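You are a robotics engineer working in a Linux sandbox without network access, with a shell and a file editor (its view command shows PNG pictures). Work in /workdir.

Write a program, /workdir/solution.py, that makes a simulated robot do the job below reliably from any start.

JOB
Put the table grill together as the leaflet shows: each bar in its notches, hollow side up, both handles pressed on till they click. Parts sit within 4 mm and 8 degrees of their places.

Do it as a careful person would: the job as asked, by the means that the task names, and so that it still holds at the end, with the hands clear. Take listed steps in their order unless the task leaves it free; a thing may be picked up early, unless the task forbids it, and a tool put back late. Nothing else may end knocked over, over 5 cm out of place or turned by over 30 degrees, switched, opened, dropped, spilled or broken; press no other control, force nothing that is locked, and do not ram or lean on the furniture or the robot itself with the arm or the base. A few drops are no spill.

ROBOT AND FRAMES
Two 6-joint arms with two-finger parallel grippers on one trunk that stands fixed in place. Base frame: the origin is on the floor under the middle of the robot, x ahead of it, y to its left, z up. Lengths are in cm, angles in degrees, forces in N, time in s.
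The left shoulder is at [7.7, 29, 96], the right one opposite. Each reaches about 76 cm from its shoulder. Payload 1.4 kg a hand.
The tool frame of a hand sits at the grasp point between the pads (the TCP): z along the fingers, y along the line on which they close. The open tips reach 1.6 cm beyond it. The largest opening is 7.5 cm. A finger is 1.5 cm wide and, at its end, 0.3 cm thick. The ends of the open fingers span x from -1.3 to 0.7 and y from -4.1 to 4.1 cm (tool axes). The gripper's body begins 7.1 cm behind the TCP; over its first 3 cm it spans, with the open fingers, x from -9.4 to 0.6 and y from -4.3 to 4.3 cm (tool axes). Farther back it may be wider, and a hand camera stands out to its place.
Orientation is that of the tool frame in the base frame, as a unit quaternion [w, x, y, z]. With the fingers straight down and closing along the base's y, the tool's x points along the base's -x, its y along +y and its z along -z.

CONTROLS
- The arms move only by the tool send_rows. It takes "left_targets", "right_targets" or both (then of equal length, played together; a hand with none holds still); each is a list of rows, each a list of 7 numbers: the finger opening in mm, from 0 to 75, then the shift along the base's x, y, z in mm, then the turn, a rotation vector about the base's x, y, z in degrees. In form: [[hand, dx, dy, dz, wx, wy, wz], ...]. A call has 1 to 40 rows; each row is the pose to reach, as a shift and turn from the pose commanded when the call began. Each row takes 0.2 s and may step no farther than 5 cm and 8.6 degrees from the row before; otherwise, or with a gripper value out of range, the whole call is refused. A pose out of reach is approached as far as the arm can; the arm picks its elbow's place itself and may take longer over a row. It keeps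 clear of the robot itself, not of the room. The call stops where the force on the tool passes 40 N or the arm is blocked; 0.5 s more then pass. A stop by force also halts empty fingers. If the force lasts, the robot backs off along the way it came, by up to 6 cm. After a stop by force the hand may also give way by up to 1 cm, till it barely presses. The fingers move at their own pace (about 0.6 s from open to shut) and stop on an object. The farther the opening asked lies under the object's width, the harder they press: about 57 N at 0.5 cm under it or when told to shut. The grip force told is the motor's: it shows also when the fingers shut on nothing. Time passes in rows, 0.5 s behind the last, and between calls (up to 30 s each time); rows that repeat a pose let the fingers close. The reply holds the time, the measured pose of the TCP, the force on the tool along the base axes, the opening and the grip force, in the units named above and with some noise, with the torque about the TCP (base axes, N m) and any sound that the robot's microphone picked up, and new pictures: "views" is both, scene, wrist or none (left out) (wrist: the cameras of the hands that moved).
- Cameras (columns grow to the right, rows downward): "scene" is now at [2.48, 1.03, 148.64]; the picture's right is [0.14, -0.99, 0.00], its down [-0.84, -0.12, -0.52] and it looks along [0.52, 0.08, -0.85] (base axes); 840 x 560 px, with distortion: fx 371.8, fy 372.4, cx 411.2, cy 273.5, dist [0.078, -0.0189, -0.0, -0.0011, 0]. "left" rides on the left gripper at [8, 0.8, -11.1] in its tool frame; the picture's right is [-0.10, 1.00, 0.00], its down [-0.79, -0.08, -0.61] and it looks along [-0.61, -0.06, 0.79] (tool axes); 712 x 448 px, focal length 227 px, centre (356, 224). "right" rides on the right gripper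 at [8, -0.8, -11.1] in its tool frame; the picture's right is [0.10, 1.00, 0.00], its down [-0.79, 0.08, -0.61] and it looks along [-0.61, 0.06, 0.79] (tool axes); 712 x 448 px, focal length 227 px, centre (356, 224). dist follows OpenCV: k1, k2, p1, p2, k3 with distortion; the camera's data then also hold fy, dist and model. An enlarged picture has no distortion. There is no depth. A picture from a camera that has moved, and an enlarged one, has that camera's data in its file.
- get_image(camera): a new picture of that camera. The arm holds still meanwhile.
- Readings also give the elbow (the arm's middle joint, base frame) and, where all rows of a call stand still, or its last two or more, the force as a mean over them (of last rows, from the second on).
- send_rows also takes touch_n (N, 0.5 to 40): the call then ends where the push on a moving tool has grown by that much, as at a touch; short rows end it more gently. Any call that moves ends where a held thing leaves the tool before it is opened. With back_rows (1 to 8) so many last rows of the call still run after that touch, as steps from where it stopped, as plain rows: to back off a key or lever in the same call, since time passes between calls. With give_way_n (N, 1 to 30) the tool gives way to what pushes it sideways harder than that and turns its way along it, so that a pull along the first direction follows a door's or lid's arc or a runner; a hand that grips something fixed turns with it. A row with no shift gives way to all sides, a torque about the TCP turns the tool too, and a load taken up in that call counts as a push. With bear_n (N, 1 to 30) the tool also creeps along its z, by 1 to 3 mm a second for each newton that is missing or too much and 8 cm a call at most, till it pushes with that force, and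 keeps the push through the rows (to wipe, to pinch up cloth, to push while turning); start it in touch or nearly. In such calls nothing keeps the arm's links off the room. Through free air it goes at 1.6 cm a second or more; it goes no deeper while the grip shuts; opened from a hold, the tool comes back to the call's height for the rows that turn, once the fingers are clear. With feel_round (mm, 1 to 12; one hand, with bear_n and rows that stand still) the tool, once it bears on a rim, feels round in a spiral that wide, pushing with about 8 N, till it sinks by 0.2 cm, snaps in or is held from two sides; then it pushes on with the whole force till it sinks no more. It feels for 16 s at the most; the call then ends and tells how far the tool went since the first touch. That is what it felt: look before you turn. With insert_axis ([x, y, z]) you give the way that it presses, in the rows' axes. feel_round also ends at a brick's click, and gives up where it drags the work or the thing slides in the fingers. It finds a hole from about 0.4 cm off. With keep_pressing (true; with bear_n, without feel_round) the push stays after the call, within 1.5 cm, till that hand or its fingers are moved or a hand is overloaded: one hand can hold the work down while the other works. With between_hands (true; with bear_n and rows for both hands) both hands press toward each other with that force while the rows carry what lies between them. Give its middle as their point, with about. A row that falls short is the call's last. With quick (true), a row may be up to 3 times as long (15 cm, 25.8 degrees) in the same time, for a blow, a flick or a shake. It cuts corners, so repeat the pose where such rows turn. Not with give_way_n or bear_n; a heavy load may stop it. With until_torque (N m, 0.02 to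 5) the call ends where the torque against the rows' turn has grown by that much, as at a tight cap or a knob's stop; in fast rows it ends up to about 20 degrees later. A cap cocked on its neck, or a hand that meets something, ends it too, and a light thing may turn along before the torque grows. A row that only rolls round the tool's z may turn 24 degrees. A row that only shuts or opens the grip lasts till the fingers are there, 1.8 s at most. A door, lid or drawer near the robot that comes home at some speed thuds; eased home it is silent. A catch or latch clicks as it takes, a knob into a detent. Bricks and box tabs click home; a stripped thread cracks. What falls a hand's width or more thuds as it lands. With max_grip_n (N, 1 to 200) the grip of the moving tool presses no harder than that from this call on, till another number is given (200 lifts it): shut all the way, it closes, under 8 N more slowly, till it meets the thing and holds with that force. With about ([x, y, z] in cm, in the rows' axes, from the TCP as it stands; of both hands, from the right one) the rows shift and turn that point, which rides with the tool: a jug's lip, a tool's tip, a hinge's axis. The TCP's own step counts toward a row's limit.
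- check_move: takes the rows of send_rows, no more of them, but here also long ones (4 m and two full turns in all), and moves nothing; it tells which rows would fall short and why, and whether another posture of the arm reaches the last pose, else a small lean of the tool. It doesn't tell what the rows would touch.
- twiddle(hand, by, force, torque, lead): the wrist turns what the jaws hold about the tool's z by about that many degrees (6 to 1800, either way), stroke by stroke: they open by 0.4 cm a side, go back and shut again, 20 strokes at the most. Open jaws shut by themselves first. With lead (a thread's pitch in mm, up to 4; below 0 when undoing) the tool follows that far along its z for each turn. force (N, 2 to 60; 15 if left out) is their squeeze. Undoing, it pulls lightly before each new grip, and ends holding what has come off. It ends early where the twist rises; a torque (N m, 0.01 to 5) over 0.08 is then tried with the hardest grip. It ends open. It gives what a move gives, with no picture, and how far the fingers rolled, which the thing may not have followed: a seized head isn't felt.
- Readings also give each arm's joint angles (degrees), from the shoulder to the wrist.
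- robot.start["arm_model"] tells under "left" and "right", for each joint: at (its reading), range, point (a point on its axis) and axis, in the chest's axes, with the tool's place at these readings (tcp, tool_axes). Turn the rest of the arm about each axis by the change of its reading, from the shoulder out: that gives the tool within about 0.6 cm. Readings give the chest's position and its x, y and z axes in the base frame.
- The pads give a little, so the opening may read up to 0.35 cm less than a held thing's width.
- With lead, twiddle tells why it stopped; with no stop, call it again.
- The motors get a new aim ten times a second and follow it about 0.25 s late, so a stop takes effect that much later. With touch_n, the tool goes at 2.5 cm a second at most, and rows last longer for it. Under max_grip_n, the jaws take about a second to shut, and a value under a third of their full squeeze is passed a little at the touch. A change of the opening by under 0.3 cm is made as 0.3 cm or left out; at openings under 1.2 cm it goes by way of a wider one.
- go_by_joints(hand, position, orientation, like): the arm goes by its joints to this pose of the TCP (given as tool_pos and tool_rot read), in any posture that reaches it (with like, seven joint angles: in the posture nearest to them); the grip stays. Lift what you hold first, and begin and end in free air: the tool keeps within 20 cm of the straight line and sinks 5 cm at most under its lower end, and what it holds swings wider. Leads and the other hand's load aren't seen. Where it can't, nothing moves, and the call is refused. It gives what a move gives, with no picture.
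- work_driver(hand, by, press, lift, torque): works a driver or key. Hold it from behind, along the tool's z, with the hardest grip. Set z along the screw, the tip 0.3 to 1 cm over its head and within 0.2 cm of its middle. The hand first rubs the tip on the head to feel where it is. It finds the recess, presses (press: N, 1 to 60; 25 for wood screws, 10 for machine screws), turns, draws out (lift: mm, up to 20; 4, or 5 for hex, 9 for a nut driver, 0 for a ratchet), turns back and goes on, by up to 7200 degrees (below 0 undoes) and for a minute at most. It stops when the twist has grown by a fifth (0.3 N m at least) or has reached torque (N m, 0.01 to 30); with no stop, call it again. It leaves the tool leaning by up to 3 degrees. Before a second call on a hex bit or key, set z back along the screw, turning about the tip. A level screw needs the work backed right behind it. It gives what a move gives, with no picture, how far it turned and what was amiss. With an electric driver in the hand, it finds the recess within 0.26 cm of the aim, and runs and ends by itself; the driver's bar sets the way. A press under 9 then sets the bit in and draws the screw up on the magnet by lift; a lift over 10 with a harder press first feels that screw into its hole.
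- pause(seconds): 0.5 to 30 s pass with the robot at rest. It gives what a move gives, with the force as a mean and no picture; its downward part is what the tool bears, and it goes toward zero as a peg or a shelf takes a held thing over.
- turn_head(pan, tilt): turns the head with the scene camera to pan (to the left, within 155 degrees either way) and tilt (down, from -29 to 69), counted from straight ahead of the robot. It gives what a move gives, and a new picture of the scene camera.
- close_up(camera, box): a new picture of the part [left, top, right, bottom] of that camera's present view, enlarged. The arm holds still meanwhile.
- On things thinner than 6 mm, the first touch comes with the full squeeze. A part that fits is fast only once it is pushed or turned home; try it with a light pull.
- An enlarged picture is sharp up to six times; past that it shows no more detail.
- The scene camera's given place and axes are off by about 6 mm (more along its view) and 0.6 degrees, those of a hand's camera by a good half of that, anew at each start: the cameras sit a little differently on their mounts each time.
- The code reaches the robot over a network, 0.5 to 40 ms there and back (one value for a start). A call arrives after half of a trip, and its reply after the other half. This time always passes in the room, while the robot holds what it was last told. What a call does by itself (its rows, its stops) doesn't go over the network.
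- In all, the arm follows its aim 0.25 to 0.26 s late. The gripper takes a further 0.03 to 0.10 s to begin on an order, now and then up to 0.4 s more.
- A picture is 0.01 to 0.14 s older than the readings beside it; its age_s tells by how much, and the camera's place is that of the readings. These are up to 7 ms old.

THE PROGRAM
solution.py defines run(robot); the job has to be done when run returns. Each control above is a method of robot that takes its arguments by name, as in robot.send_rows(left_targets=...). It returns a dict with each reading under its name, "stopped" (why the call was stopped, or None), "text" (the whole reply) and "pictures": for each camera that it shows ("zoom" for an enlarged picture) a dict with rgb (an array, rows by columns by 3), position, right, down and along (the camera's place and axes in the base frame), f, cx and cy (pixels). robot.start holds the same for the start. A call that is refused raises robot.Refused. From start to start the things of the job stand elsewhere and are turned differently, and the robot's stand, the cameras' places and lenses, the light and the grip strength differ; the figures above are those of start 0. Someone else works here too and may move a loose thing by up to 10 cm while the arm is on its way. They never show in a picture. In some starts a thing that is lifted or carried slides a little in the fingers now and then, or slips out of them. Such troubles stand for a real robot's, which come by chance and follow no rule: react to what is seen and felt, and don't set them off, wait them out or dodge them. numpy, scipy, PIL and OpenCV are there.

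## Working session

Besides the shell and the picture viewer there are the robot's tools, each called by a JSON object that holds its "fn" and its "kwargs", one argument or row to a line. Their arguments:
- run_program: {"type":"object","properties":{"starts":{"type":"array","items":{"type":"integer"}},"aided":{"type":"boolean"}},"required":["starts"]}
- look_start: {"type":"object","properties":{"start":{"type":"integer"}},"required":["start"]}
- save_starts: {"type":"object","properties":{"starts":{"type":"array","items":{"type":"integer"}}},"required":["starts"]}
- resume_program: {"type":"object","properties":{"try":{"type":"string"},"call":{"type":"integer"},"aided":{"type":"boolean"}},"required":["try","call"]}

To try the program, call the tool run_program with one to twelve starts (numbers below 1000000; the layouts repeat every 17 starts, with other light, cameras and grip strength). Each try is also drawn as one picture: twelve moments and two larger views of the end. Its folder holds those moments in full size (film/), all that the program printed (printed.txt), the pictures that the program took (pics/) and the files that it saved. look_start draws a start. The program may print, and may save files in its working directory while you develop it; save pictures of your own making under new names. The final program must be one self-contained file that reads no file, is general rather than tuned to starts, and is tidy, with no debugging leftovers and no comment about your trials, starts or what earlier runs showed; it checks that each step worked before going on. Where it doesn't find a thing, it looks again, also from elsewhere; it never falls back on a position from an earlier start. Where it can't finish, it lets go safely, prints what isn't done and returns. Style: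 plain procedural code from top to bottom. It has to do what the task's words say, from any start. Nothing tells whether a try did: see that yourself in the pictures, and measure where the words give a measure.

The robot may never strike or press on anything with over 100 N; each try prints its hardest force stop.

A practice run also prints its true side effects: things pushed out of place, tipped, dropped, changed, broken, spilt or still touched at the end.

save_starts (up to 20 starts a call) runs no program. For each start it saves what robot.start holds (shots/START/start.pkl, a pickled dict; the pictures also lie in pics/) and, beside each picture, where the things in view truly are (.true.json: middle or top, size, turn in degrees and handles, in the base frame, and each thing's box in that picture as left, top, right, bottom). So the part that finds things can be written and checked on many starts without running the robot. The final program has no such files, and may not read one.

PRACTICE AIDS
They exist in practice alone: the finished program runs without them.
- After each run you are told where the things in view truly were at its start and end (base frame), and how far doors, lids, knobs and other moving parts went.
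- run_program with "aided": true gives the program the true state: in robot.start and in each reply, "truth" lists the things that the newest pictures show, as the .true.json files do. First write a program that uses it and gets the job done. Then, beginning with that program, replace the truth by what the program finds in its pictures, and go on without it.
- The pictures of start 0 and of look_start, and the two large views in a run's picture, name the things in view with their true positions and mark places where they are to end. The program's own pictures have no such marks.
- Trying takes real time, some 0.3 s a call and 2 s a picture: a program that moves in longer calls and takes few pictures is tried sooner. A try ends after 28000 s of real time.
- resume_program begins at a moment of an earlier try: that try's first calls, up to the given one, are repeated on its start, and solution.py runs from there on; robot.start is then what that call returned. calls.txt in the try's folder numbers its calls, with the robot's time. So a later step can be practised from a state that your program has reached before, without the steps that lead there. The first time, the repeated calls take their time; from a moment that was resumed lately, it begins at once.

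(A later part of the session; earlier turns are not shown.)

```bash
cd /workdir; wc -l src/*.py; cat src/p4.py
```

```text
  219 src/p1.py
  181 src/p2.py
  188 src/p3.py
  282 src/p4.py
  252 src/p5.py
  350 src/p6.py
 1472 total
# ---------------------------------------------------------------- the arms

UPPER, FORE, WRIST, HAND, OFFSET, BEND = 26.4, 25.22, 7.38, 16.65, 4.4, 13.76
LOW = np.array([-148, -88, 2, -88, 2, -118.])
HIGH = np.array([173, 118, 175, 88, 178, 118.])
BODY_FRONT = 15.3  # low down, the hand has to stay ahead of this x
SHUT = .03  # fingers that are closer than this hold nothing
PARKED = np.array([-65, 10, 85, 70, 90, 0.])
STIFFNESS = np.array([80, 80, 80, 10, 10, 10.])  # in N m per radian
PLAY = np.array([.18, .1, .04, .05, .05, .05])  # how far a link can be to either side of its motor
FRICTION = np.array([.6, .4, .85, .85, .72, .7])  # how far a moving link trails its command
LOAD_FRICTION = np.array([0, 3.5, .5, .4, .65, 0])  # how that grows with the joint's give under load
SCATTER = np.array([.08, .15, .25, .2, .12, .12])  # how much it differs from move to move
TOLERANCE = np.array([.05, .05, .2, .9, .9, .45])
MISREADING = np.array([.7, 1.2, 1.2, 2, 2, 2.5, .8, .8, .6])  # likely error of each joint and of the arm's place


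def tool(place, yaw, tilt):
    """Fingers down and closing across the yaw, then tilted forward about their closing line."""
    return flat(*place, yaw) @ pose(turn=(0, 180 - tilt, 0))


def forward(side, joints):
    pitch = joints[1] + joints[2] + joints[3]
    links = np.radians([joints[1], joints[1] + joints[2] - BEND, pitch])
    lengths = (UPPER, FORE, WRIST)
    return (flat(6, 30 * side, 96, -side * joints[0])
            @ pose((2 + np.sin(links) @ lengths, 0, np.cos(links) @ lengths), (0, pitch, 0))
            @ pose(turn=(side * (90 - joints[4]), 0, 0)) @ pose(turn=(0, 0, -side * joints[5]))
            @ pose((OFFSET, 0, HAND)))


def inverse(side, poses):
    """Joint angles for an array of tool poses, and the reach that is to spare."""
    x, y, z, place = np.moveaxis(poses[..., :3, :], -1, 0)
    wrist = place - HAND * z - OFFSET * x - (6, 30 * side, 96)
    bearing = np.arctan2(wrist[..., 1], wrist[..., 0])
    ahead = np.stack([np.cos(bearing), np.sin(bearing), 0 * bearing], -1)
    pitch = np.arctan2((z * ahead).sum(-1), z[..., 2]) % (2 * np.pi)
    out = (wrist * ahead).sum(-1) - 2 - WRIST * np.sin(pitch)
    up = wrist[..., 2] - WRIST * np.cos(pitch)
    elbow = np.arccos(np.clip((out ** 2 + up ** 2 - UPPER ** 2 - FORE ** 2) / (2 * UPPER * FORE), -1, .985))
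    shoulder = np.arctan2(out, up) - np.arctan2(FORE * np.sin(elbow), UPPER + FORE * np.cos(elbow))
    axis = np.cos(pitch)[..., None] * ahead - np.sin(pitch)[..., None] * (0, 0, 1)
    joints = [-side * bearing, shoulder, elbow, pitch - shoulder - elbow,
              side * np.arcsin(np.clip(np.cross(ahead, z)[..., 2], -1, 1)),
              side * np.arctan2((axis * y).sum(-1), (axis * x).sum(-1))]
    return np.degrees(np.stack(joints, -1)) + (0, 0, BEND, -BEND, 90, 0), UPPER + FORE - np.hypot(out, up)


def true_pose(arm, joints=None):
    """Where the tool really is at these motor angles, as far as the hand camera has shown."""
    joints = arm['joints'] if joints is None else joints
    return moved(forward(arm['side'], joints + arm['error'][:6]), arm['error'][6:])


def joints_for(arm, poses):
    poses = np.array(poses)
    poses[..., :3, 3] -= arm['error'][6:]
    joints, spare = inverse(arm['side'], poses)
    return joints - arm['error'][:6], spare


def within_limits(joints):
    return np.clip(joints, LOW + 2.5, HIGH - 2.5)


def jacobian(arm, joints, hold=np.eye(4)):
    """How the tool, or a frame that it holds, moves for a degree of each joint."""
    here = true_pose(arm, joints) @ hold
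    return np.column_stack([step_between(here, true_pose(arm, joints + .01 * unit) @ hold) / .01 for unit in np.eye(6)])


def give(arm, joints, force):
    """How far each joint yields to a force at the held part, or at the tool."""
    return np.degrees(np.degrees(force @ jacobian(arm, joints, arm['hold'])[:3] / 100) / STIFFNESS)


def new_arm(name, side):
    return {'name': name, 'side': side, 'joints': PARKED, 'error': np.zeros(9), 'extra': np.zeros((3, 6)),
            'opening': 7.5, 'load': None, 'hold': np.eye(4), 'parked': False, 'lost': True, 'clicked': False}


def take_readings(arm, reply):
    name = arm['name']
    motors = np.delete(reply[name + '_joint angles'], 2)
    miss = reply[name + '_tool_pos'] - forward(arm['side'], motors)[:3, 3]
    arm['motors'] = motors + np.linalg.pinv(jacobian(arm, motors)[:3], .05) @ miss
    arm['joints'] = np.clip(arm['joints'], arm['motors'] - PLAY, arm['motors'] + PLAY)
    arm['gap'] = reply[name + '_opening']


def rows_between(side, start, end):
    """Joint commands that lead from start to end in steps which a row can take."""
    step = step_between(forward(side, start), forward(side, end))
    if norm(step[:3]) < 4.8 and norm(step[3:]) < 6.3:
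        return [end]
    return rows_between(side, start, (start + end) / 2) + rows_between(side, (start + end) / 2, end)


def send(robot, arm, commands):
    """Sends joint commands as rows, and notices stops, clicks and a lost load."""
    name, side, commands = arm['name'], arm['side'], np.clip(commands, LOW + .7, HIGH - .7)
    rows = [row for pair in zip([arm['command'], *commands], commands) for row in rows_between(side, *pair)]
    arm['parked'] = False
    while rows:
        batch, rows, origin = rows[:20], rows[20:], forward(side, arm['command'])
        steps = [step_between(origin, forward(side, row)) * (10, 10, 10, 1, 1, 1) for row in batch]
        targets = [[10. * arm['opening'], *step.tolist()] for step in steps]
        reply = robot.send_rows(views='none', **{name + '_targets': targets})
        take_readings(arm, reply)
        arm['command'] = arm['motors'] if reply['stopped'] else batch[-1]
        arm['clicked'] |= 'snap' in reply['text'] or 'click' in reply['text']
        if arm['load'] and ('left the tool' in reply['text'] or arm['gap'] < max(arm['grasp']['width'] - .7, SHUT)):
            raise Trouble('the %s slipped out of the fingers' % let_go(arm)['kind'])
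        if reply['stopped']:
            raise Trouble('the %s arm %s' % (name, reply['stopped']))


def let_go(arm):
    """Notes that the hand no longer holds its part, and gives that part."""
    thing = arm['load']
    arm.update(load=None, hold=np.eye(4))
    return thing


def weight_of(arm):
    return WEIGHTS[arm['load']['kind']] if arm['load'] else 0


def command_for(arm, joints, heading=np.zeros(6, int)):
    """The command that bears the load at these angles, and overcomes the friction along the heading."""
    soft = give(arm, joints, (0, 0, -1))
    lead = heading * (FRICTION + LOAD_FRICTION * abs(soft)) + arm['extra'][heading, range(6)]
    return joints - (weight_of(arm) + .3) * soft + lead


def drive(robot, arm, path, free=True):
    """Follows joint angles and then rests; a move through free air teaches how far to lead each joint."""
    path = within_limits([arm['joints'], *path])
    commands, heading = [], np.zeros(6, int)
    for index, joints in enumerate(path):
        change = path[min(index + 2, len(path) - 1)] - joints
        heading = np.where(abs(change) > .01, np.sign(change), heading).astype(int)
        commands.append(command_for(arm, joints, heading))
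    resting_command = command_for(arm, path[-1]) + 2.5 * PLAY * heading
    send(robot, arm, commands + [commands[-1]] + [resting_command] * free)
    arm['joints'] = np.clip(path[max(len(path) - 4, 0)], arm['motors'] - PLAY, arm['motors'] + PLAY)
    if free and abs(path[-1] - arm['joints']).max() > 6:
        arm['command'] = arm['motors']
        raise Trouble('the %s arm fell short' % arm['name'])
    if free:
        short = np.clip(path[-1] - arm['joints'], -.8, .8) * abs(heading)
        arm['extra'][heading, range(6)] = np.clip(arm['extra'][heading, range(6)] + .5 * short, -1.2, 1.2)


def push_down(robot, arm, force):
    """Leads the joints just so far that the hand pushes straight down with this force, then eases off."""
    idle, newton = command_for(arm, arm['joints']), give(arm, arm['joints'], (0, 0, -1))
    forces = np.linspace(0, weight_of(arm) + force, int(force / 3) + 4)[1:]
    forces = [*forces, forces[-1], forces[-1], *np.maximum(forces[::-1], weight_of(arm)), weight_of(arm)]
    send(robot, arm, [idle + push * newton for push in forces])


def eased(count):
    return (1 - np.cos(np.pi * np.arange(1, count + 1) / count)) / 2


def line(arm, start, end):
    """Joint angles along a straight line between two tool poses."""
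    step = step_between(start, end)
    count = int(max(norm(step[:3]) / 2.8, norm(step[3:]) / 4)) + 2
    return within_limits(joints_for(arm, [moved(start, share * step) for share in (0, *eased(count))])[0])


def sweep(start, end):
    """Joint angles that change evenly from start to end."""
    count = int(abs((end - start) / (3, 3.5, 4, 4, 4, 4)).max()) + 2
    return start + eased(count)[:, None] * (end - start)


def carried(arm, joints=None):
    """The pose of the held part, or of the tool if it is empty."""
    return true_pose(arm, joints) @ arm['hold']


def tolerance(arm):
    return TOLERANCE * (1, 1, 1, 1, 1, 20 if arm['load'] and arm['load']['kind'] in ROUND else 1)


def misfit(arm, goal, joints=None):
    return norm(step_between(carried(arm, joints), goal) / tolerance(arm))


def fine_step(arm, goal):
    """Joint angles for a nearby goal. On the last bit, only joints that gain more than they scatter take part."""
    slopes = jacobian(arm, arm['joints'], arm['hold']) / tolerance(arm)[:, None]
    miss = step_between(carried(arm), goal) / tolerance(arm)
    sizes, choices = norm(slopes, axis=0), []
    scatter = SCATTER * sizes * (1 if norm(goal[:3, 3] - carried(arm)[:3, 3]) < .8 else .4)
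    for used in map(np.array, list(itertools.product((0, 1), repeat=6))[1:]):
        gain = np.linalg.solve((slopes * used).T @ (slopes * used) + np.diag((.025 * sizes) ** 2), (slopes * used).T)
        choices.append((miss @ (miss - slopes @ gain @ miss) + used @ scatter ** 2, gain))
    gain = min(choices, key=first)[1]
    joints = arm['joints'] + gain @ miss
    return joints + gain @ (step_between(carried(arm, joints), goal) / tolerance(arm))


def glide(robot, arm, joints, free=True):
    """One short and slow move."""
    count = int(norm(carried(arm, joints)[:3, 3] - carried(arm)[:3, 3]) / .8) + 1
    drive(robot, arm, arm['joints'] + eased(count)[:, None] * (joints - arm['joints']), free)


def settle(robot, arm, goal, limit=3.0, rounds=4):
    """Corrects the held part, or the empty tool, towards the goal; tells whether there is no more to gain."""
    for _ in range(rounds):
        joints = fine_step(arm, goal)
        if misfit(arm, goal) ** 2 - misfit(arm, goal, joints) ** 2 < limit ** 2:
            return True
        glide(robot, arm, joints)
    return False


def on_arc(arm, gate, height):
    """The pose about this high over the gate from which the shoulder alone lowers the load through it."""
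    slope = jacobian(arm, arm['joints'], arm['hold'])[:, 1]
    return moved(gate, slope / slope[2] * np.clip(carried(arm)[2, 3] - gate[2, 3], height - .1, height + .3))


def sink(robot, arm, level):
    """Lowers the load to this level with the shoulder alone, whose scatter is then along the way."""
    slope = jacobian(arm, arm['joints'], arm['hold'])[2, 1]
    glide(robot, arm, arm['joints'] + np.eye(6)[1] * (level - carried(arm)[2, 3]) / slope, free=False)


def set_fingers(robot, arm, opening):
    arm['opening'] = opening
    send(robot, arm, [command_for(arm, arm['joints'])] * 3)


def go_to_park(robot, arm):
    """Moves by joints to the parking place, which also fixes the commanded pose anew."""
    place = forward(arm['side'], PARKED)
    x, y, z, w = Rotation.from_matrix(place[:3, :3]).as_quat().tolist()
    take_readings(arm, robot.go_by_joints(hand=arm['name'], position=place[:3, 3].tolist(), orientation=[w, x, y, z]))
    arm.update(command=PARKED, parked=True)


@functools.lru_cache
def hand_shape(opening, with_camera=True):
    """Fingers, body and camera in the tool frame, with a margin round all but the fingers."""
    camera = [apply(pose((8.05, 0, -11.06), (0, -37.7, 0)), box((-1.6, 1.6), (-2.5, 2.5), (-3.4, -.2))),
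              box((0, 8), (-2, 2), (-15.5, -12.5))]
    return make_shape(finger_shapes(opening) + [box((-9.7, .9), (-4.6, 4.6), (-20, -6.8))] + camera * with_camera, 2)


def hand_view(robot, arm):
    """A picture of the hand camera, and the parts of the hand that screen it."""
    view, place = make_view(robot.get_image(camera=arm['name'])['pictures'][arm['name']]), true_pose(arm)
    view['pose'] = place @ arm['mount']
    return view, [(hand_shape(round(arm['gap'], 1), False), place)]


def locate(arm, view, screens, things):
    """Matches the known things to a hand picture, and so learns how the arm misreads its pose."""
    if len(visible_edges(view, bodies_of(things), screens)) < 100:
        return screens
    slopes = np.hstack([jacobian(arm, arm['joints']), np.eye(6)[:, :3]])
    doubt = arm['doubt'] + np.diag((.25 * MISREADING) ** 2)
    spread = np.sqrt(np.diag(slopes @ doubt @ slopes.T))
    camera = view['pose']
    frame, score = fit(view, bodies_of(things), camera, spread, screens)
    if score < .45:
        arm['lost'] = True
        raise Trouble('the %s hand camera does not show what it should' % arm['name'])
    view['pose'] = camera @ inv(frame) @ camera
    gain = doubt @ slopes.T @ inv(slopes @ doubt @ slopes.T + 1e-6 * np.eye(6))
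    for _ in range(3):
        arm['error'] = arm['error'] + gain @ step_between(true_pose(arm), view['pose'] @ inv(arm['mount']))
    arm['doubt'] = doubt - gain @ slopes @ doubt
    return [(shape, view['pose'] @ inv(camera) @ place) for shape, place in screens]
```

```bash
cd /workdir; cat src/p5.py
```

```text
# ---------------------------------------------------------------- choosing hands, grasps and stopovers

# Where the parts belong, in the grill's frame and in the leaflet's order.
SLOTS = ([('pan', flat(0, 0, 3.9)), ('grate', flat(0, 0, 6.33)), ('cup', flat(-10.3, 0, 3.0)),
          ('gutter', flat(-9.36, 0, 7.16, 90))] + [('bar', flat(0, y, 9.08)) for y in NOTCHES]
         + [('handle', flat(0, y, 9.7)) for y in (-14.33, 14.33)])

# The way in, from the slot: where a part waits first, and then for each narrow passage
# the height at which it is lined up and the height at which it has to be right.
WAITS = {'pan': (-.3, 0, 8.2), 'grate': (0, 0, 6.2), 'cup': (-1.6, 0, 2.4), 'gutter': (-1.6, 0, 2.4),
         'bar': (0, 0, 3.4), 'handle': (0, 0, 3.8)}
GATES = {'pan': [(3.0, 2.2), (1.3, .7), (.45, 0)], 'grate': [(4.8, 3.9), (1.2, .2)], 'cup': [(1.2, .5)],
         'gutter': [(1.35, .65), (.4, 0)], 'bar': [(2.0, 1.25)], 'handle': [(2.5, 1.8)]}
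FINGERTIP = pose((.62, 0, 1.42))


# The roll at which a part is laid down when it was taken upright, on its side or upside down.
# From a slant it tips on to the next better lie by itself.
LAID_AT = {'cup': (0, 90, 118), 'gutter': (0, 28, 118), 'bar': (0, 28, 118), 'handle': (0, 88.5, 88.5)}


def grasp(kind, place, yaw, tilt, opening, width, cost=0.0, roll=None, release=None):
    """A grasp, given for the part as it rests on the table, and kept in the part's frame."""
    return {'pose': inv(resting(kind, 0, 0, 0, roll)) @ tool(np.add(place, (0, 0, TABLE)), yaw, tilt),
            'opening': opening, 'width': width, 'release': release or opening,
            'cost': cost + .004 * max(tilt - 36, 0) ** 2}


GRASPS = {
    'pan': [grasp('pan', (-.4, 0, 2.1), 0, tilt, 7, 5) for tilt in range(30, 50, 2)],
    'grate': ([grasp('grate', (-.4, 0, 2.2), 0, tilt, 7, 4.76) for tilt in range(30, 52, 3)]
              + [grasp('grate', (0, -1, 2.2), 90, tilt, 3, .82) for tilt in range(30, 52, 3)]),
    'cup': ([grasp('cup', (-.3, 0, 2.7), 0, tilt, 5.6, 3.9) for tilt in range(10, 50, 6)]
            + [grasp('cup', (0, -.6, 2.4), yaw, tilt, 5.6, 3.9, 1, 90)
               for yaw in (90, -90) for tilt in range(-35, 36, 7)]
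            + [grasp('cup', (0, 0, 2.6), yaw, tilt, 5.6, 3.9, 1, 180) for yaw in (90, -90) for tilt in (-15, 30, 40)]),
    'gutter': ([grasp('gutter', (-2.6, y, 2.0), 0, tilt, 1.5, .15, .001 * (tilt - 15) ** 2)
                for y in (1.14, -1.14) for tilt in range(-25, 40, 10)]
               + [grasp('gutter', (-x, 0, 2.0), 0, tilt, width + 1.4, width, 1, roll)
                  for roll, width in ((90, 1.6), (-90, 1.6), (180, 2.4)) for x in (3, 7) for tilt in (0, 15, 30)]),
    'bar': ([grasp('bar', (-x, 0, 2.45), 0, tilt, 3.4, 2, .03 * x * x, release=2.6)
             for x in (2, 3.5, 5) for tilt in (10, 20, 30, 38, 44, 50)]
            + [grasp('bar', (-3.5, y, 3.0), 0, tilt, 1.3, .2, 5) for y in (.92, -.92) for tilt in (15, 30, 44)]
            + [grasp('bar', (-7.3, 0, 2.05), 0, tilt, 3.4, 2.05, 1, roll)
               for roll in (90, -90, 180) for tilt in (-15, 0, 15, 30)]),
    'handle': ([grasp('handle', (0, .3, 2.05), yaw, tilt, 4.4, 2.8) for yaw in (90, -90) for tilt in range(-30, 31, 5)]
               + [grasp('handle', (-.3, 0, 3.2), 0, tilt, 4.4, 2.9, 1, 0) for tilt in (15, 30, 45)]),
}


def twins(kind, place):
    """The turns about its own axis that leave a part at this place looking the same."""
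    step = 10 if kind in ROUND and abs(place[2, 2]) > .7 else 180
    return np.array([flat(0, 0, 0, yaw) for yaw in range(0, 360, step)])


def points_of(thing):
    return apply(thing['pose'], SHAPES[thing['kind']]['points'])


def on_table(thing):
    return points_of(thing)[:, 2].min() < TABLE + 2.5


def all_but(things, *left_out):
    return [thing for thing in things if not any(thing is other for other in left_out)]


def solid_points(world, *left_out):
    return np.vstack([world['obstacles'], *map(points_of, all_but(world['things'], *left_out))])


def columns(points):
    """The points, and more of them underneath."""
    return np.vstack([points - (0, 0, down) for down in (0, 2.5, 5, 8)])


def gap_to(shape, place, points):
    """The distance from the shape at this place to the nearest of the points, up to 2 cm."""
    local, corners = apply(inv(place), points), shape['corners']
    near = ((local > corners.min(0) - 2) & (local < corners.max(0) + 2)).all(1)
    return depth(shape, local[near]).min(initial=2)


def barrier(margin, least, scale):
    return np.where(margin > least, (scale / np.maximum(margin, least)) ** 2, np.inf)


def reach_cost(arm, poses, rise):
    """Grows as tool poses, or the poses this much higher, come near the limits of the arm."""
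    raised = poses.copy()
    raised[..., 2, 3] += rise
    joints, spare = joints_for(arm, np.array([poses, raised]))
    margin = np.minimum(joints - LOW, np.minimum(HIGH, (75, *HIGH[1:])) - joints).min((0, -1))
    return barrier(spare.min(0), .3, 1.5) + barrier(margin, 3, 7)


def room_cost(place, opening, points):
    """Grows as the hand, on its way down to this pose, comes near the table, the robot or the points."""
    hand = hand_shape(opening)
    points = points[norm(points - place[:3, 3], axis=1) < 25]
    over_table = apply(place, np.vstack(hand['solids'][4:]))[:, 2].min() - TABLE
    gap = gap_to(hand, place, columns(points))
    before_robot = apply(place, hand['corners'])[:, 0].min() - BODY_FRONT
    return barrier(min(over_table, before_robot, gap), .12, .4)


def grasp_costs(arm, kind, place, rise, points=None, fingers='opening'):
    """For each grasp of a part at this place: the cost, and the best of the tool poses that give it."""
    poses = place @ twins(kind, place)[:, None] @ np.array([option['pose'] for option in GRASPS[kind]])
    costs = np.where(poses[..., 2, 2] < -.1, reach_cost(arm, poses, rise), np.inf)
    if points is not None:
        for twin, index in np.argwhere(np.isfinite(costs)):
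            costs[twin, index] += room_cost(poses[twin, index], GRASPS[kind][index][fingers], points)
    best, each = costs.argmin(0), np.arange(costs.shape[1])
    return costs[best, each] + [option['cost'] / 2 for option in GRASPS[kind]], poses[best, each]


def rests_on_rim(kind, place):
    """Whether a pan or grate at this place in the grill's frame lies firmly on the rim."""
    points = SHAPES['grill']['points']
    points = apply(inv(place), points[points[:, 2] > RIM - .01])[:, :2]
    points = points[(abs(points) < SHAPES[kind]['points'][:, :2].max(0) - .9).all(1)]
    return len(points) > 5 and ConvexHull(points, qhull_options='QJ').equations[:, 2].max() < -1.6


@functools.lru_cache
def rim_spots(kind):
    spots = [flat(x, y, RIM, yaw) for x in range(-6, 1, 2) for y in range(-10, 11, 2) for yaw in range(-80, 91, 10)]
    return [spot for spot in spots if rests_on_rim(kind, spot)]


def lie_of(thing):
    """0 for a part that is upright, 1 for one on its side, 2 for one that is upside down."""
    return int(np.digitize(-thing['pose'][2, 2], (-.7, .7)))


def must_be_tipped(thing):
    return lie_of(thing) > (thing['kind'] in ROUND)


def stopovers(world, thing):
    """Places where a part could be laid down for a while."""
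    kind, grill = thing['kind'], world['things'][0]['pose']
    if kind in FLAT:
        return [grill @ spot for spot in rim_spots(kind)]
    roll = LAID_AT[kind][lie_of(thing)]
    yaws = range(0, 360, 30) if roll else range(0, 180, 20) if kind in LONG else [0]
    return [resting(kind, x, y, yaw, roll) for x in range(34, 71, 3) for y in range(-45, 52, 3) for yaw in yaws]


def is_free(world, kind, spot, points):
    """Whether a part can lie at this stopover: on the rim, or well on the table and clear of all else."""
    if spot[2, 3] > TABLE + 5:
        return True
    cells = np.int32((apply(spot, SHAPES[kind]['points'])[:, :2] - GRID[0, 0]) / CELL)
    if (cells < 0).any() or not world['table'][tuple(cells.T)].all():
        return False
    return gap_to(SHAPES[kind], spot, np.column_stack([points[:, :2], np.full(len(points), TABLE + 1)])) > 1.5


def plan_move(world, thing, goal, keep_clear=np.zeros((0, 3))):
    """The next leg for a part: straight to the goal, or to a stopover from where the goal is easier.

    With no goal, to any stopover. Gives the cost of the whole way, the arm, the grasp, and
    the tool's poses for taking and for leaving the part; the last item tells a stopover."""
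    kind, arms, points = thing['kind'], world['arms'], solid_points(world, thing)
    rise = WAITS[kind][2]
    take, take_poses = map(np.array, zip(*[grasp_costs(arm, kind, thing['pose'], 4, points) for arm in arms]))

    def leg(cost, leave, leave_poses, stopover):
        a, g = np.unravel_index((take + leave).argmin(), take.shape)
        return {'cost': take[a, g] + leave[a, g] + cost, 'arm': arms[a], 'grasp': GRASPS[kind][g],
                'take': take_poses[a, g], 'leave': leave_poses[a, g], 'stopover': stopover}

    def onward(costs):
        return 0 if goal is None else (costs + seat).min() + 2

    best = {'cost': np.inf}
    if goal is not None:
        seat, seat_poses = map(np.array, zip(*[grasp_costs(arm, kind, goal, rise, points, 'release') for arm in arms]))
        best = leg(0, seat, seat_poses, False)
    if best['cost'] < 9 or not np.isfinite(take.min()):
        return best
    spots = stopovers(world, thing)
    rough = [np.array([grasp_costs(arm, kind, spot, 3)[0] for arm in arms]) for spot in spots]
    bounds = [(take + costs).min() + onward(costs) for costs in rough]
    tried = 0
    for index in np.argsort(bounds):
        if bounds[index] >= best['cost'] or tried >= (25 if best['cost'] < 30 else 120):
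            break
        if is_free(world, kind, spots[index], np.vstack([points, keep_clear])):
            tried += 1
            costs, poses = map(np.array, zip(*[grasp_costs(arm, kind, spots[index], 3, points) for arm in arms]))
            best = min(best, leg(onward(costs), costs, poses, True), key=lambda item: item['cost'])
    return best


def lies_loose(thing):
    return thing['kind'] != 'grill' and thing['slot'] is None


def pulls(arm, thing, points):
    """Ways to get at a part: where it lies, or for a flat one, after a pull with the fingertips towards the robot.

    Each has its cost, the tool's poses during the pull, and the bodies that need room."""
    kind, place = thing['kind'], thing['pose']
    bearing = np.degrees(np.arctan2(place[1, 3] - 30 * arm['side'], place[0, 3] - 6))
    ways = itertools.product((0, -20, 20), range(4, 17, 2)) if kind in FLAT else []
    for swing, distance in [(0, 0), *ways]:
        back = -flat(0, 0, 0, bearing + swing)[:3, 0]
        shifts = np.linspace(0, distance, distance // 2 + 1)[:, None] * back
        costs, poses = grasp_costs(arm, kind, moved(place, shifts[-1]), 4, points)
        cost, path = 2 * costs.min() + .1 * distance + .02 * abs(swing), []
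        room = [(hand_shape(GRASPS[kind][costs.argmin()]['opening']), poses[costs.argmin()])]
        if distance and cost < 20:
            inset = (SHAPES[kind]['points'].max(0) / (abs(back @ place[:3, :3]) + 1e-9))[:2].min() - 3
            tools = np.array([[tool(place[:3, 3] + inset * back + shift, bearing + swing, tilt) @ inv(FINGERTIP)
                               for tilt in range(26, 48)] for shift in shifts])
            efforts = reach_cost(arm, tools, 4) + np.arange(22) / 15
            path = [row[effort.argmin()] for row, effort in zip(tools, efforts)]
            room += [(hand_shape(0), step) for step in path]
            room += [(SHAPES[kind], moved(place, shift)) for shift in shifts[1:]]
            cost += efforts[0].min() + barrier(min(gap_to(shape, step, points) for shape, step in room[1:]), .4, 1)
        yield {'cost': cost, 'arm': arm, 'path': path, 'room': room}


def plan_access(world, thing):
    """The best way to get at a part that is hard to take, with the loose parts that must give way first."""
    others = [other for other in world['things'] if lies_loose(other) and other is not thing]
    points = solid_points(world, thing, *others)
    ways = [way for arm in world['arms'] for way in pulls(arm, thing, points) if way['cost'] < 40]
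    for way in ways:
        way['blockers'] = [other for other in others
                           if any(gap_to(shape, place, points_of(other)) < .7 for shape, place in way['room'])]
    return min(ways, key=lambda way: way['cost'] + 3 * len(way['blockers']), default=None)


def way_out(world, arm):
    """Tool poses that slide a part which was just gripped on the table out from under whatever overhangs it."""
    shape, place, points = SHAPES[arm['load']['kind']], carried(arm), solid_points(world, arm['load'])
    shadow = points[points[:, 2] > TABLE + 2.5] * (1, 1, 0) + (0, 0, place[2, 3] + .1)
    if not on_table(arm['load']) or gap_to(shape, place, shadow) > .4:
        return []
    for distance, lift, bearing in itertools.product(range(1, 12), (2.6, .9), range(0, 360, 30)):
        shifts = np.linspace(0, distance, distance + 1)[:, None] * flat(0, 0, 0, bearing)[:3, 0]
        path = np.array([moved(true_pose(arm), shift + (0, 0, lift)) for shift in shifts])
        if (gap_to(shape, moved(place, shifts[-1]), shadow) > 1 and np.isfinite(reach_cost(arm, path[-1], 4))
                and all(gap_to(shape, step @ arm['hold'], points) > .2 for step in path)
                and gap_to(hand_shape(arm['grasp']['opening']), path[-1], points) > .2):
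            return [path[0], path[-1]]
    return []
```

```bash
cd /workdir; cat src/p6.py
```

```text
# ---------------------------------------------------------------- taking and placing

# How a part can sit off, and how it can slide, between flat pads; along and about the tool's axes.
IN_HAND, SLID = (.1, .04, .1, .4, 1, .4), (.4, .08, .4, 1, 5, 1)
NUDGES = .22 * np.array([(0, 0, 0), (-1, 0, 0), (1, 0, 0), (0, 1, 0), (0, -1, 0)])


def raised(place, height):
    return moved(place, (0, 0, height))


def drawn_back(place, distance):
    """The tool pose, shifted level towards the side of its camera."""
    return moved(place, np.r_[distance * place[:2, 0] / norm(place[:2, 0]), 0])


def route(arm, goal, level, points):
    """A way up to this level, across and down to the goal: the least room on the way across, and the joint angles."""
    bodies = [(hand_shape(7.5), np.eye(4))] + ([(SHAPES[arm['load']['kind']], arm['hold'])] if arm['load'] else [])
    corners = np.vstack([apply(place, shape['corners']) for shape, place in bodies])
    up, down = (line(arm, end, raised(end, max(level - apply(end, corners)[:, 2].min(), 0)))
                for end in (true_pose(arm), goal))
    across = sweep(up[-1], down[-1])
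    poses = [true_pose(arm, joints) for joints in across]
    gaps = [gap_to(shape, step @ place, points) for step in poses for shape, place in bodies]
    gaps += [apply(step, corners)[:, 2].min() - TABLE - 1.5 for step in poses]
    return min(gaps), [*up[1:], *across, *down[-2::-1]]


def approach(robot, world, arm, goal):
    """Moves the tool to the goal: over everything if it is empty, and with a load as low as is safe."""
    points = columns(solid_points(world, arm['load']) + (0, 0, .8))
    top, routes = points[:, 2].max() + 2.5, []
    for level in np.arange(TABLE + 4.5 if arm['load'] else top, top + 7, 1.5):
        routes.append(route(arm, goal, level, points))
        if routes[-1][0] >= 2:
            break
    drive(robot, arm, max(routes, key=first)[1])


def park(robot, world, arm):
    if not arm['parked']:
        if 'command' in arm:
            approach(robot, world, arm, true_pose(arm, PARKED))
        go_to_park(robot, arm)


def calibrate(robot, world, arm):
    """Finds the hand camera's place from the outline of the fingers, and the arm's from the table."""
    arm.update(opening=7.5, error=np.zeros(9), doubt=np.diag(MISREADING ** 2), lost=False)
    grill = world['things'][0]['pose']
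    approach(robot, world, arm, tool((44, grill[1, 3] / 2 + 12 * arm['side'], TABLE + 22), -10 * arm['side'], 15))
    view, place = make_view(robot.get_image(camera=arm['name'])['pictures'][arm['name']]), true_pose(arm)
    fingers = make_shape(finger_shapes(arm['gap']), .15)
    body = make_shape([box((-9.4, 1), (-8, 8), (-10, -4.5))], 5)
    frame, score = fit(view, [(fingers, place)], view['pose'], (.3, .3, .3, .2, .2, .2), [(body, place)],
                       outline_only=True)
    arm['mount'] = inv(place) @ view['pose'] @ (inv(frame) @ view['pose'] if score > .5 else np.eye(4))
    view['pose'] = place @ arm['mount']
    locate(arm, view, [(hand_shape(7.5, False), place)], world['things'])


def is_there(view, kind, place, screens):
    """Whether the picture shows the part at this place; a long one has to end where it should."""
    if kind in LONG and len(visible_edges(view, [(ends_of(kind), place)], screens)) >= 20:
        if match(view, ends_of(kind), place, screens) < .35:
            return False
    return match(view, SHAPES[kind], place, screens) > .5


def refit(view, kind, place, screens):
    """A part's pose near this place, and its score: as high and level as before, unless another fits much better."""
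    tries = [(ON_TABLE, False, 0), (ON_TABLE, True, .01), ((.6, .6, .5, 4, 4, 4), True, .09)]
    fits = [(fit(view, [(SHAPES[kind], place)], place, spread, screens, rough), cost) for spread, rough, cost in tries]
    return max(fits, key=lambda item: likeness(view, kind, item[0][0], screens) - item[1])[0]


def is_seated(place, goal, limit):
    return norm(place[:3, 3] - goal[:3, 3]) < limit and place[2, 2] > np.cos(np.radians(3.5))


def look_at_part(robot, world, arm, thing):
    """Finds a resting part again with the hand camera."""
    view, screens = hand_view(robot, arm)
    screens = locate(arm, view, screens, world['things']) + bodies_of(all_but(world['things'], thing))
    place = refit(view, thing['kind'], thing['pose'], screens)[0]
    if not is_there(view, thing['kind'], place, screens):
        raise Trouble('the %s is no longer where it was' % thing['kind'])
    thing['pose'] = place


def look_at_load(robot, arm, landmarks):
    """Finds the hand among the landmarks, and whether the part has slid in it."""
    shape, hold = SHAPES[arm['load']['kind']], arm['hold']
    view, screens = hand_view(robot, arm)
    *hand, _ = locate(arm, view, screens + [(shape, carried(arm))], landmarks)
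    to_tool = arm['mount'] @ inv(view['pose'])
    view['pose'] = arm['mount']
    screens = [(other, to_tool @ place) for other, place in hand + bodies_of(landmarks)]
    seen, whole = (len(visible_edges(view, [(shape, hold)], these)) for these in (screens, screens[:1]))
    if seen > .7 * whole:
        steady = fit(view, [(shape, hold)], np.eye(4), IN_HAND, screens, rough=False)
        slid = fit(view, [(shape, hold)], np.eye(4), SLID, screens)
        change, score = steady if steady[1] > slid[1] - .05 else slid
        if score > .5:
            arm['hold'] = change @ hold


def come_near(robot, world, arm, thing, goal, opening):
    """Brings the empty hand over the goal, a little back so that its camera sees the part well."""
    if arm['lost']:
        calibrate(robot, world, arm)
    arm['opening'] = opening
    approach(robot, world, arm, drawn_back(raised(goal, 5), 2))
    look_at_part(robot, world, arm, thing)


def line_up(robot, arm, gate, height, limit=1.8):
    """Corrects the load, or the empty tool, until it stands ready to sink through the gate."""
    for _ in range(7):
        if settle(robot, arm, on_arc(arm, gate, height), limit, 1):
            break


def pick(robot, world, thing, leg):
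    arm, option = leg['arm'], leg['grasp']
    thing['pose'] = leg['take'] @ inv(option['pose'])
    come_near(robot, world, arm, thing, leg['take'], option['opening'])
    settle(robot, arm, raised(thing['pose'] @ option['pose'], 2.4), 6, 2)
    look_at_part(robot, world, arm, thing)
    goal = thing['pose'] @ option['pose']
    line_up(robot, arm, raised(goal, .7), 1.5, 3.5)
    sink(robot, arm, goal[2, 3] + .1)
    settle(robot, arm, goal, 6, 2)
    set_fingers(robot, arm, 0)
    if abs(arm['gap'] - option['width']) > .5 or arm['gap'] < SHUT:
        set_fingers(robot, arm, option['opening'])
        raise Trouble('the fingers missed the %s' % thing['kind'])
    offset = step_between(np.eye(4), inv(true_pose(arm)) @ goal) * (1, 0, 1, 0, 1, 0)
    arm.update(load=thing, grasp=option, hold=moved(np.eye(4), offset) @ inv(option['pose']),
               origin=thing['pose'], clicked=False)
    detour = way_out(world, arm)
    if detour:
        drive(robot, arm, np.vstack([line(arm, *pair) for pair in zip([true_pose(arm), *detour], detour)]))
    settle(robot, arm, raised(carried(arm), 2.5), 10, 2)
    look_at_load(robot, arm, all_but(world['things'], thing))


def pull_nearer(robot, world, thing, way):
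    """Sets the shut fingertips on a flat part and draws it towards the robot."""
    arm, path = way['arm'], way['path']
    come_near(robot, world, arm, thing, path[0], 0)
    settle(robot, arm, raised(path[0], 1 if thing['kind'] == 'grate' else 2.4), 5, 3)
    glide(robot, arm, joints_for(arm, path[0])[0], free=False)
    pull = (path[-1] - path[0])[:3, 3] * (1, 1, 0)
    joints = joints_for(arm, path)[0]
    joints = [joints[0]] * 3 + [row for pair in zip(joints, joints[1:]) for row in np.linspace(*pair, 4)[1:]]
    forces = [4 * np.clip((index - 2) / 3, 0, 1) * pull / norm(pull) - (0, 0, min(index + 2, 4))
              for index in range(len(joints))]
    send(robot, arm, [command_for(arm, row) + give(arm, row, force) for row, force in zip(joints, forces)])
    send(robot, arm, [command_for(arm, arm['joints'])] * 2)
    settle(robot, arm, raised(true_pose(arm), 3), rounds=1)


def release(robot, arm, distance):
    """Opens the fingers and draws them off, as steeply as their pads allow."""
    let_go(arm)
    set_fingers(robot, arm, arm['grasp']['release'])
    closing = true_pose(arm)[:3, 1]
    way = (0, 0, 1) - closing[2] * closing
    settle(robot, arm, moved(true_pose(arm), distance * way / norm(way)), rounds=1)


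def lay_down(robot, world, arm, goal):
    """Lays the held part on the table or on the grill's rim."""
    approach(robot, world, arm, raised(goal, 2.5) @ inv(arm['hold']))
    arm['load']['pose'] = goal
    settle(robot, arm, raised(goal, .7), 6, 3)
    sink(robot, arm, goal[2, 3] - .3)
    push_down(robot, arm, 1)
    release(robot, arm, 3)


def lower(robot, arm, goal, nudge, landmarks):
    """Lets the load down through its gates, nudged aside at the upper ones; tells whether it got to the bottom."""
    kind = arm['load']['kind']
    levels = [max(narrow - .7, height) for (_, narrow), (height, _) in zip(GATES[kind], GATES[kind][1:])] + [-.15]
    for index, ((height, narrow), level) in enumerate(zip(GATES[kind], levels)):
        gate = moved(raised(goal, narrow), nudge * (narrow > 0))
        line_up(robot, arm, gate, height - narrow)
        if index == 0:
            look_at_load(robot, arm, landmarks)
            line_up(robot, arm, gate, height - narrow)
        sink(robot, arm, goal[2, 3] + level)
        if carried(arm)[2, 3] > goal[2, 3] + narrow + .8:
            return False
    push_down(robot, arm, 1.5)
    return carried(arm)[2, 3] - goal[2, 3] < {'handle': 1.2, 'grate': .8}.get(kind, .5)


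def press_home(robot, arm):
    """Pushes the held part down, harder each time, until it clicks."""
    for force in (23, 28, 33):
        try:
            push_down(robot, arm, force)
        except Trouble as trouble:
            print(trouble)
        if arm['clicked'] or not arm['load']:
            return


def sits_well(robot, arm, thing, goal, landmarks):
    """Whether the hand camera shows the part level and in the middle of its slot; notes where it is."""
    kind = thing['kind']
    if kind == 'bar':
        settle(robot, arm, drawn_back(true_pose(arm), 3), rounds=1)
    view, screens = hand_view(robot, arm)
    screens = locate(arm, view, screens + [(SHAPES[kind], goal)], landmarks)[:-1] + bodies_of(landmarks)
    thing['pose'], score = refit(view, kind, goal, screens)
    return score > .45 and is_seated(thing['pose'], goal, .38)


def put_in(robot, world, arm, goal):
    """Seats the held part at the goal and lets go; tells whether it then sits as it should."""
    thing, landmarks = arm['load'], assembly(world)
    kind = thing['kind']
    approach(robot, world, arm, moved(goal, landmarks[0]['pose'][:3, :3] @ WAITS[kind]) @ inv(arm['hold']))
    thing['pose'] = goal
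    look_at_load(robot, arm, landmarks)
    if kind in ('cup', 'gutter', 'pan'):
        settle(robot, arm, raised(goal, WAITS[kind][2]), 8, 2)
    if not any(lower(robot, arm, goal, nudge, landmarks) for nudge in NUDGES):
        raise Trouble('the %s does not go down into its place' % kind)
    if kind == 'handle':
        press_home(robot, arm)
    if arm['load']:
        release(robot, arm, WAITS[kind][2] + 1)
    return arm['clicked'] if kind == 'handle' else sits_well(robot, arm, thing, goal, landmarks)


# ---------------------------------------------------------------- the job

def clear_hands(robot, world):
    """Lays back what a hand still holds, and takes both arms out of the way."""
    for arm in world['arms']:
        if arm['load']:
            lay_down(robot, world, arm, arm['origin'])
        park(robot, world, arm)


def still_sits(view, thing, screens):
    """Whether the picture clearly shows a part right where it was put."""
    kind, place = thing['kind'], thing['pose']
    found = fit(view, [(SHAPES[kind], place)], place, (.2, .2, .06, .3, .3, 1), screens, rough=False)[0]
    return likeness(view, kind, found, screens) > .64


def survey(robot, world, pan):
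    """Finds everything anew, and checks that the parts on top of the grill still sit in their slots."""
    view, grill = head_view(robot, world, pan)
    layers = colour_layers(view)
    shift = grill @ inv(world['things'][0]['pose'])
    things = [thing for thing in world['things'] if thing['kind'] == 'grill' or not on_table(thing)]
    for thing in things:
        thing['pose'] = shift @ thing['pose']
    for thing in things[1:]:
        screens = bodies_of(all_but(things, thing))
        if lies_loose(thing) or not (thing['kind'] in FLAT or still_sits(view, thing, screens)):
            place, score = refit(view, thing['kind'], thing['pose'], screens)
            if score < .5:
                things = all_but(things, thing)
            elif lies_loose(thing) or not is_seated(place, grill @ SLOTS[thing['slot']][1], .55):
                thing.update(pose=place, slot=None)
    for fallen in (False, True):
        find_on_table(view, layers, things, fallen)
    world.update(things=things, obstacles=obstacle_points(view, layers, things),
                 table=cv2.erode(layers['table'], np.ones((21, 21), np.uint8)))


def inspect(robot, world, thing):
    """Finds how a part lies on the table, in a strongly enlarged picture; tells whether it is there at all."""
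    kind, screens = thing['kind'], bodies_of(all_but(world['things'], thing))
    span = (-SHAPES[kind]['radius'] - 4, SHAPES[kind]['radius'] + 4)
    view = make_view(enlarged(robot, world['head'], thing['pose'][:3, 3] + box(span, span, (0,))))
    thing['pose'] = best_lie(view, kind, thing['pose'], screens)
    return match(view, SHAPES[kind], thing['pose'], screens) > .42


def move(robot, world, thing, leg, slot):
    """Takes a part to a stopover or into the slot."""
    arm, goal = leg['arm'], leg['leave'] @ inv(leg['grasp']['pose'])
    pick(robot, world, thing, leg)
    if leg['stopover']:
        lay_down(robot, world, arm, goal)
    elif put_in(robot, world, arm, goal):
        thing['slot'] = slot
    else:
        raise Trouble('the %s does not sit as it should' % thing['kind'])


def advance(robot, world, slot):
    """Makes the next move that brings a part nearer to this slot."""
    kind, goal = SLOTS[slot][0], world['things'][0]['pose'] @ SLOTS[slot][1]
    loose = sorted((thing for thing in world['things'] if thing['kind'] == kind and lies_loose(thing)),
                   key=lambda thing: (-max(points_of(thing)[:, 2].max(), TABLE + 3.2), thing['pose'][1, 3]))
    legs = []
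    for thing in loose:
        if not on_table(thing) or inspect(robot, world, thing):
            legs.append((plan_move(world, thing, None if must_be_tipped(thing) else goal), thing))
            if legs[-1][0]['cost'] < 12:
                break
    if not legs:
        raise Trouble('no %s is to be seen' % kind)
    leg, thing = min(legs, key=lambda item: item[0]['cost'])
    way = plan_access(world, thing) if leg['cost'] >= 12 else None
    if way and way['blockers']:
        room = np.vstack([apply(place, shape['points']) for shape, place in way['room']])
        legs = [(plan_move(world, other, None, room[room[:, 2] < TABLE + 6]), other) for other in way['blockers']]
        leg, thing = min(legs + [(leg, thing)], key=lambda item: item[0]['cost'])
    if way and way['path'] and thing['kind'] == kind:
        pull_nearer(robot, world, thing, way)
    elif np.isfinite(leg['cost']):
        move(robot, world, thing, leg, slot)
    else:
        raise Trouble('there is no way to take the %s' % kind)


def open_slots(world):
    filled = [thing['slot'] for thing in world['things']]
    return [slot for slot in range(len(SLOTS)) if slot not in filled]


def run(robot):
    world = {'arms': [new_arm('left', 1), new_arm('right', -1)], 'things': [new_thing('grill', flat(58, 0, TABLE))],
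             'obstacles': np.zeros((0, 3))}
    tries, failures = np.zeros(len(SLOTS)), 0
    while failures < 9:
        try:
            clear_hands(robot, world)
            survey(robot, world, (0, 10, -10)[failures % 3])
            if not open_slots(world) or tries.max() >= 10 or failures >= 7:
                break
            tries[open_slots(world)[0]] += 1
            advance(robot, world, open_slots(world)[0])
            failures = 0
        except (Trouble, robot.Refused) as trouble:
            print(trouble)
            failures += 1
    for slot in open_slots(world):
        print('not done: the %s of step %d is not in its place' % (SLOTS[slot][0], slot + 1))
```

```bash
cd /workdir; ls runs | tail -15; ls runs/023_13* | head -30; cat dev/tail.py | head -150; sed -n 95,110p runs/023_13*/calls.txt | cut -c1-250
```

```text
020_start8
021_start12
022_start12
023_start0
023_start1
023_start13
023_start15
023_start16
023_start2
023_start3
023_start4
023_start5
023_start6
023_start7
023_start9
# ---- practice only
import time as _t, pickle as _pk
_L=open('log.txt','w');_S={'n':0,'view':None,'t0':_t.time(),'t':0,'truth':None}
np.set_printoptions(precision=2,suppress=True,linewidth=200)
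def LOG(*a): print('%4d %4d'%(_t.time()-_S['t0'],_S['t']),*a,file=_L,flush=True)
def _name(shape): return next((k for k,v in SHAPES.items() if v is shape),'x')
def _flush():
    v=_S['view']
    if v is not None and v.get('_items'):
        sc=2 if v['size'][0]<900 else 1
        im=np.clip(np.exp(v['image'])-20,0,255);im=(255*(im/255)**.65).astype(np.uint8)[:,:,::-1];im=cv2.resize(im,None,fx=sc,fy=sc,interpolation=cv2.INTER_CUBIC)
        for px,col in v['_items']:
            for u,w in px: cv2.circle(im,(int(round(((u+.5)*sc-.5)*8)),int(round(((w+.5)*sc-.5)*8))),7,col,-1,cv2.LINE_AA,3)
        cv2.imwrite('v%03d.jpg'%v['_n'],im,[cv2.IMWRITE_JPEG_QUALITY,88])
_mv=make_view
def make_view(p):
    v=_mv(p);v['_p']=dict(p,rgb=np.uint8(p['rgb']));v['_f']=[];v['_n']=_S['n'];v['_items']=[];_S['view']=v;return v
_fit=fit
def fit(view,bodies,frame,spread,screens=(),rough=True,outline_only=False):
    f,s=_fit(view,bodies,frame,spread,screens,rough,outline_only)
    if not np.any(spread): pass
    elif not _S.get('quiet'):
        _S['view']=view;view['_f'].append(dict(cam=view['pose'],bodies=[(_name(a),b) for a,b in bodies],frame=frame,spread=spread,screens=[(_name(a),b) for a,b in screens],out=f,score=s,gap=_S.get('gap')));_pk.dump((view['_p'],view['_f'],_S['truth']),open('f%03d.pkl'%view['_n'],'wb'))
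        ch=f@inv(frame);e=visible_edges(view,[(a,ch@b) for a,b in bodies],screens,outline_only)
        LOG('  v%03d fit'%view['_n'],_name(bodies[0][0]),len(bodies),'%.2f'%s,len(e),step_between(frame,f))
        if s>.3: view['_items'].append((project(view,e[:,:3]),(0,0,255) if _name(bodies[0][0])=='grill' else (0,255,0)));_S['view']=view;_flush()
    return f,s
_fot=find_on_table
def find_on_table(view,layers,things,fallen):
    _S['quiet']=1;n=len(things);m=missing(things)
    if not fallen and _S.get('keep'): _pk.dump((view['_p'],view['pose'],things,_S['truth']),open('s%03d.pkl'%view['_n'],'wb'))
    _fot(view,layers,things,fallen);_S['quiet']=0
    if not m: return
    view['_items']+=[(project(view,visible_edges(view,bodies_of([t]))[:,:3]),(255,255,0)) for t in things[n:]];_S['view']=view;_flush()
    LOG('FALLEN' if fallen else 'table',' '.join('%s(%.0f,%.0f,%.0f%s)'%(t['kind'][:3],*t['pose'][:2,3],yaw_of(t['pose']),' r%.0f'%_roll(t['pose']) if abs(_roll(t['pose']))>5 else '') for t in things[:1]+things[n:]),'MISSING' if missing(things) else '',*missing(things))
def _desc(T):
    y,l,p=Rotation.from_matrix(T[:3,:3]).as_euler('ZXY',degrees=True);return '(%.1f %.1f %.1f y%d t%d l%d)'%(*T[:3,3],round(y),round(180-p%360),round(l))
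_pm=plan_move
def plan_move(world,thing,goal,*a):
    L=_pm(world,thing,goal,*a)
    LOG('PLAN',thing['kind'],'%.1f'%L['cost'],*((L['arm']['name'],_desc(L['take']),_desc(L['leave']),'stopover'*int(L['stopover'])) if np.isfinite(L['cost']) else ()));return L
_gl=glide
def glide(robot,arm,joints,*a,**k):
    goal=carried(arm,joints);b=step_between(carried(arm),goal);q=arm['joints'];_gl(robot,arm,joints,*a,**k);LOG('    glide',b[:3],'left',step_between(carried(arm),goal)[:3],'want',joints-q,'short',joints-arm['joints'])
_tr=approach
def approach(robot,world,arm,goal):
    _S['rt']=[];_tr(robot,world,arm,goal);LOG('   travel',_desc(goal),step_between(true_pose(arm),goal),'q',arm['joints'].round(),*_S['rt'][-2:])
_rt=route
def route(arm,goal,level,points):
    r=_rt(arm,goal,level,points);_S['rt'].append('L%.1f:%.1f'%(level-TABLE,r[0]));return r
_sf=set_fingers
def set_fingers(robot,arm,o):
    _sf(robot,arm,o);LOG('  fingers',o,arm['gap'],_S['last'][arm['name']+'_grasp_force'])
_lo=locate
def locate(arm,*a):
    p=true_pose(arm);_S['gap']=arm['gap'];r=_lo(arm,*a);_D.append(dict(t='loc',arm=arm['name'],q=arm['joints'],pose=true_pose(arm),n=_S['n'],k=len(a[2])));LOG('   locate',step_between(p,true_pose(arm)),'err',arm['error']);return r
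_D=[]
_dr=drive
def drive(robot,arm,path,free=True):
    q,c,x=arm['joints'],arm['command'],arm['extra'].copy();_dr(robot,arm,path,free)
    _D.append(dict(t='drv',arm=arm['name'],q0=q,c0=c,path=np.array(path),x=x,hold=arm['hold'],m=arm['motors'],q=arm['joints'],free=free,load=arm['load'] and arm['load']['kind'],n=_S['n'],F=_S['last'][arm['name']+'_ft_force']))
def _cmp(k,P,grill):
    T=_S['truth']
    if T and any(t['name']=='table grill' for t in T):
        g=[t for t in T if t['name']=='table grill'][0];G=flat(*g['centre'][:2],TABLE,g['yaw']+90)@flat(2.45,0,0)
        c=apply(inv(grill)@P,np.array([0,0,{'pan':1.075,'grate':1.15,'cup':1.75,'gutter':.8,'bar':1.06,'handle':0}[k]]))
        u=min([(norm(apply(inv(G),np.array(t['centre']))-c),i) for i,t in enumerate(T) if t['name'].split()[-1]==k],default=None)
        if u: t=T[u[1]];return 'est %s est-true %s yaw %.0f/%.0f tilt %.0f/%.0f'%(c,c-apply(inv(G),np.array(t['centre'])),(yaw_of(inv(grill)@P)+45)%90-45,(t['yaw']-g['yaw']+45)%90-45,np.degrees(np.arccos(min(1,P[2,2]))),t['tilt'])
    return 'est %s tilt %.0f'%((inv(grill)@P)[:3,3],np.degrees(np.arccos(min(1,P[2,2]))))
_ll=look_at_load
def look_at_load(robot,arm,lm,*a):
    h=arm['hold'];_ll(robot,arm,lm,*a);LOG('  LOAD',_S['n'],_cmp(arm['load']['kind'],carried(arm),lm[0]['pose']),'slid %.1f %.0f'%(norm(step_between(h,arm['hold'])[:3]),norm(step_between(h,arm['hold'])[3:])))
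_sw=sits_well
def sits_well(robot,arm,thing,goal,lm):
    r=_sw(robot,arm,thing,goal,lm);LOG('  SITS',r,_S['n'],thing['kind'],_cmp(thing['kind'],thing['pose'],lm[0]['pose']),'%.2f %.2f %.2f'%tuple(f['score'] for f in _S['view']['_f'][-3:]));return r
_pd=push_down
def push_down(robot,arm,f):
    a=carried(arm)[:3,3];_pd(robot,arm,f);LOG('  PUSH',f,a,carried(arm)[:3,3]-a,'clicked'*arm['clicked'])
_pa=plan_access
def plan_access(w,t):
    y=_pa(w,t);LOG('ACCESS',*(('%.1f'%y['cost'],[_desc(x) for x in y['path'][::max(1,len(y['path'])-1)]],[(b['kind'],b['pose'][:2,3]) for b in y['blockers']]) if y else ()));return y
def _roll(P): return np.degrees(np.arctan2(P[2,1],P[2,2]))
def _true(t):
    T=[u for u in _S['truth'] or [] if u['name'].split()[-1]==t['kind']];u=min(T,key=lambda u:norm(u['centre']-t['pose'][:3,3]),default=None)
    return u and (u['centre'],u['tilt'])
_fh=inspect
def inspect(robot,w,t):
    a=t['pose'];_S['quiet']=1;_S['lk']=[];r=_fh(robot,w,t);_S['quiet']=0;v=_S['view']
    _pk.dump((v['_p'],w['head']['pose'],dict(t,pose=a),all_but(w['things'],t),_S['truth']),open('z%03d.pkl'%v['_n'],'wb'))
    v['_items'].append((project(v,visible_edges(v,bodies_of([t]))[:,:3]),(255,255,0)));_flush()
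    LOG('  INSPECT',v['_n'],t['kind'],t['pose'][:3,3],'roll %.0f -> %.0f'%(_roll(a),_roll(t['pose'])),_true(t),*['%.0f:%.0f'%x for x in sorted(_S['lk'],key=lambda x:-x[1])[:6]]);return r
_lk=evidence
def evidence(view,kind,place,screens):
    r=_lk(view,kind,place,screens);_S.setdefault('lk',[]).append((_roll(place),r));return r
_lg=let_go
def let_go(arm):
    c=carried(arm);t=_lg(arm);LOG('  LETGO',t['kind'],c[:3,3]);return t
_wo=way_out
def way_out(w,a):
    r=_wo(w,a)
    if r: LOG('  WAYOUT',step_between(true_pose(a),r[-1])[:3])
    return r
_lw=lower
def lower(robot,arm,goal,nudge,lm):
    r=_lw(robot,arm,goal,nudge,lm);LOG('  LOWER',r,arm['load']['kind'],nudge[:2],step_between(goal,carried(arm)));return r
_print=print
def print(*a,**k):
    _print(*a,**k)
    if 'file' not in k: LOG('PRINT',*a)
class _R:
    def __init__(s,r): s.r=r;s.start=r.start;s.Refused=r.Refused
    def __getattr__(s,n):
        f=getattr(s.r,n)
        def g(*a,**k):
            r=f(*a,**k);_S['n']+=1;_S['t']=r.get('t',_S['t']);_S['last']=r
            if 'truth' in r and n in('get_image','turn_head'): _S['truth']=r['truth']
            x=[l for l in r['text'].split('\n') if any(w in l for w in('sound','click','thud','heard','out of reach'))]
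            if x or r.get('stopped'): LOG('  ##',_S['n'],r.get('stopped'),*x)
            if _S.get('verbose') and n=='send_rows':
                h='left' if 'left_targets' in k else 'right';LOG('    ',_S['n'],r[h+'_tool_pos'],r[h+'_ft_force'],r[h+'_joint angles'],r[h+'_opening'])
            return r
        return g
_adv=advance
def advance(robot,world,slot):
    LOG('=== slot',slot,SLOTS[slot][0],'call',_S['n']);_pk.dump(world|{'head':{k:v for k,v in world['head'].items() if k in('pose','f','centre','size')}},open('w%03d.pkl'%_S['n'],'wb'));return _adv(robot,world,slot)
_run=run
def run(robot):
    try: _run(_R(robot))
    finally: _pk.dump(_D,open('D.pkl','wb'))
    LOG('END')ls: cannot access 'runs/023_13*': No such file or directory
sed: can't read runs/023_13*/calls.txt: No such file or directory
```

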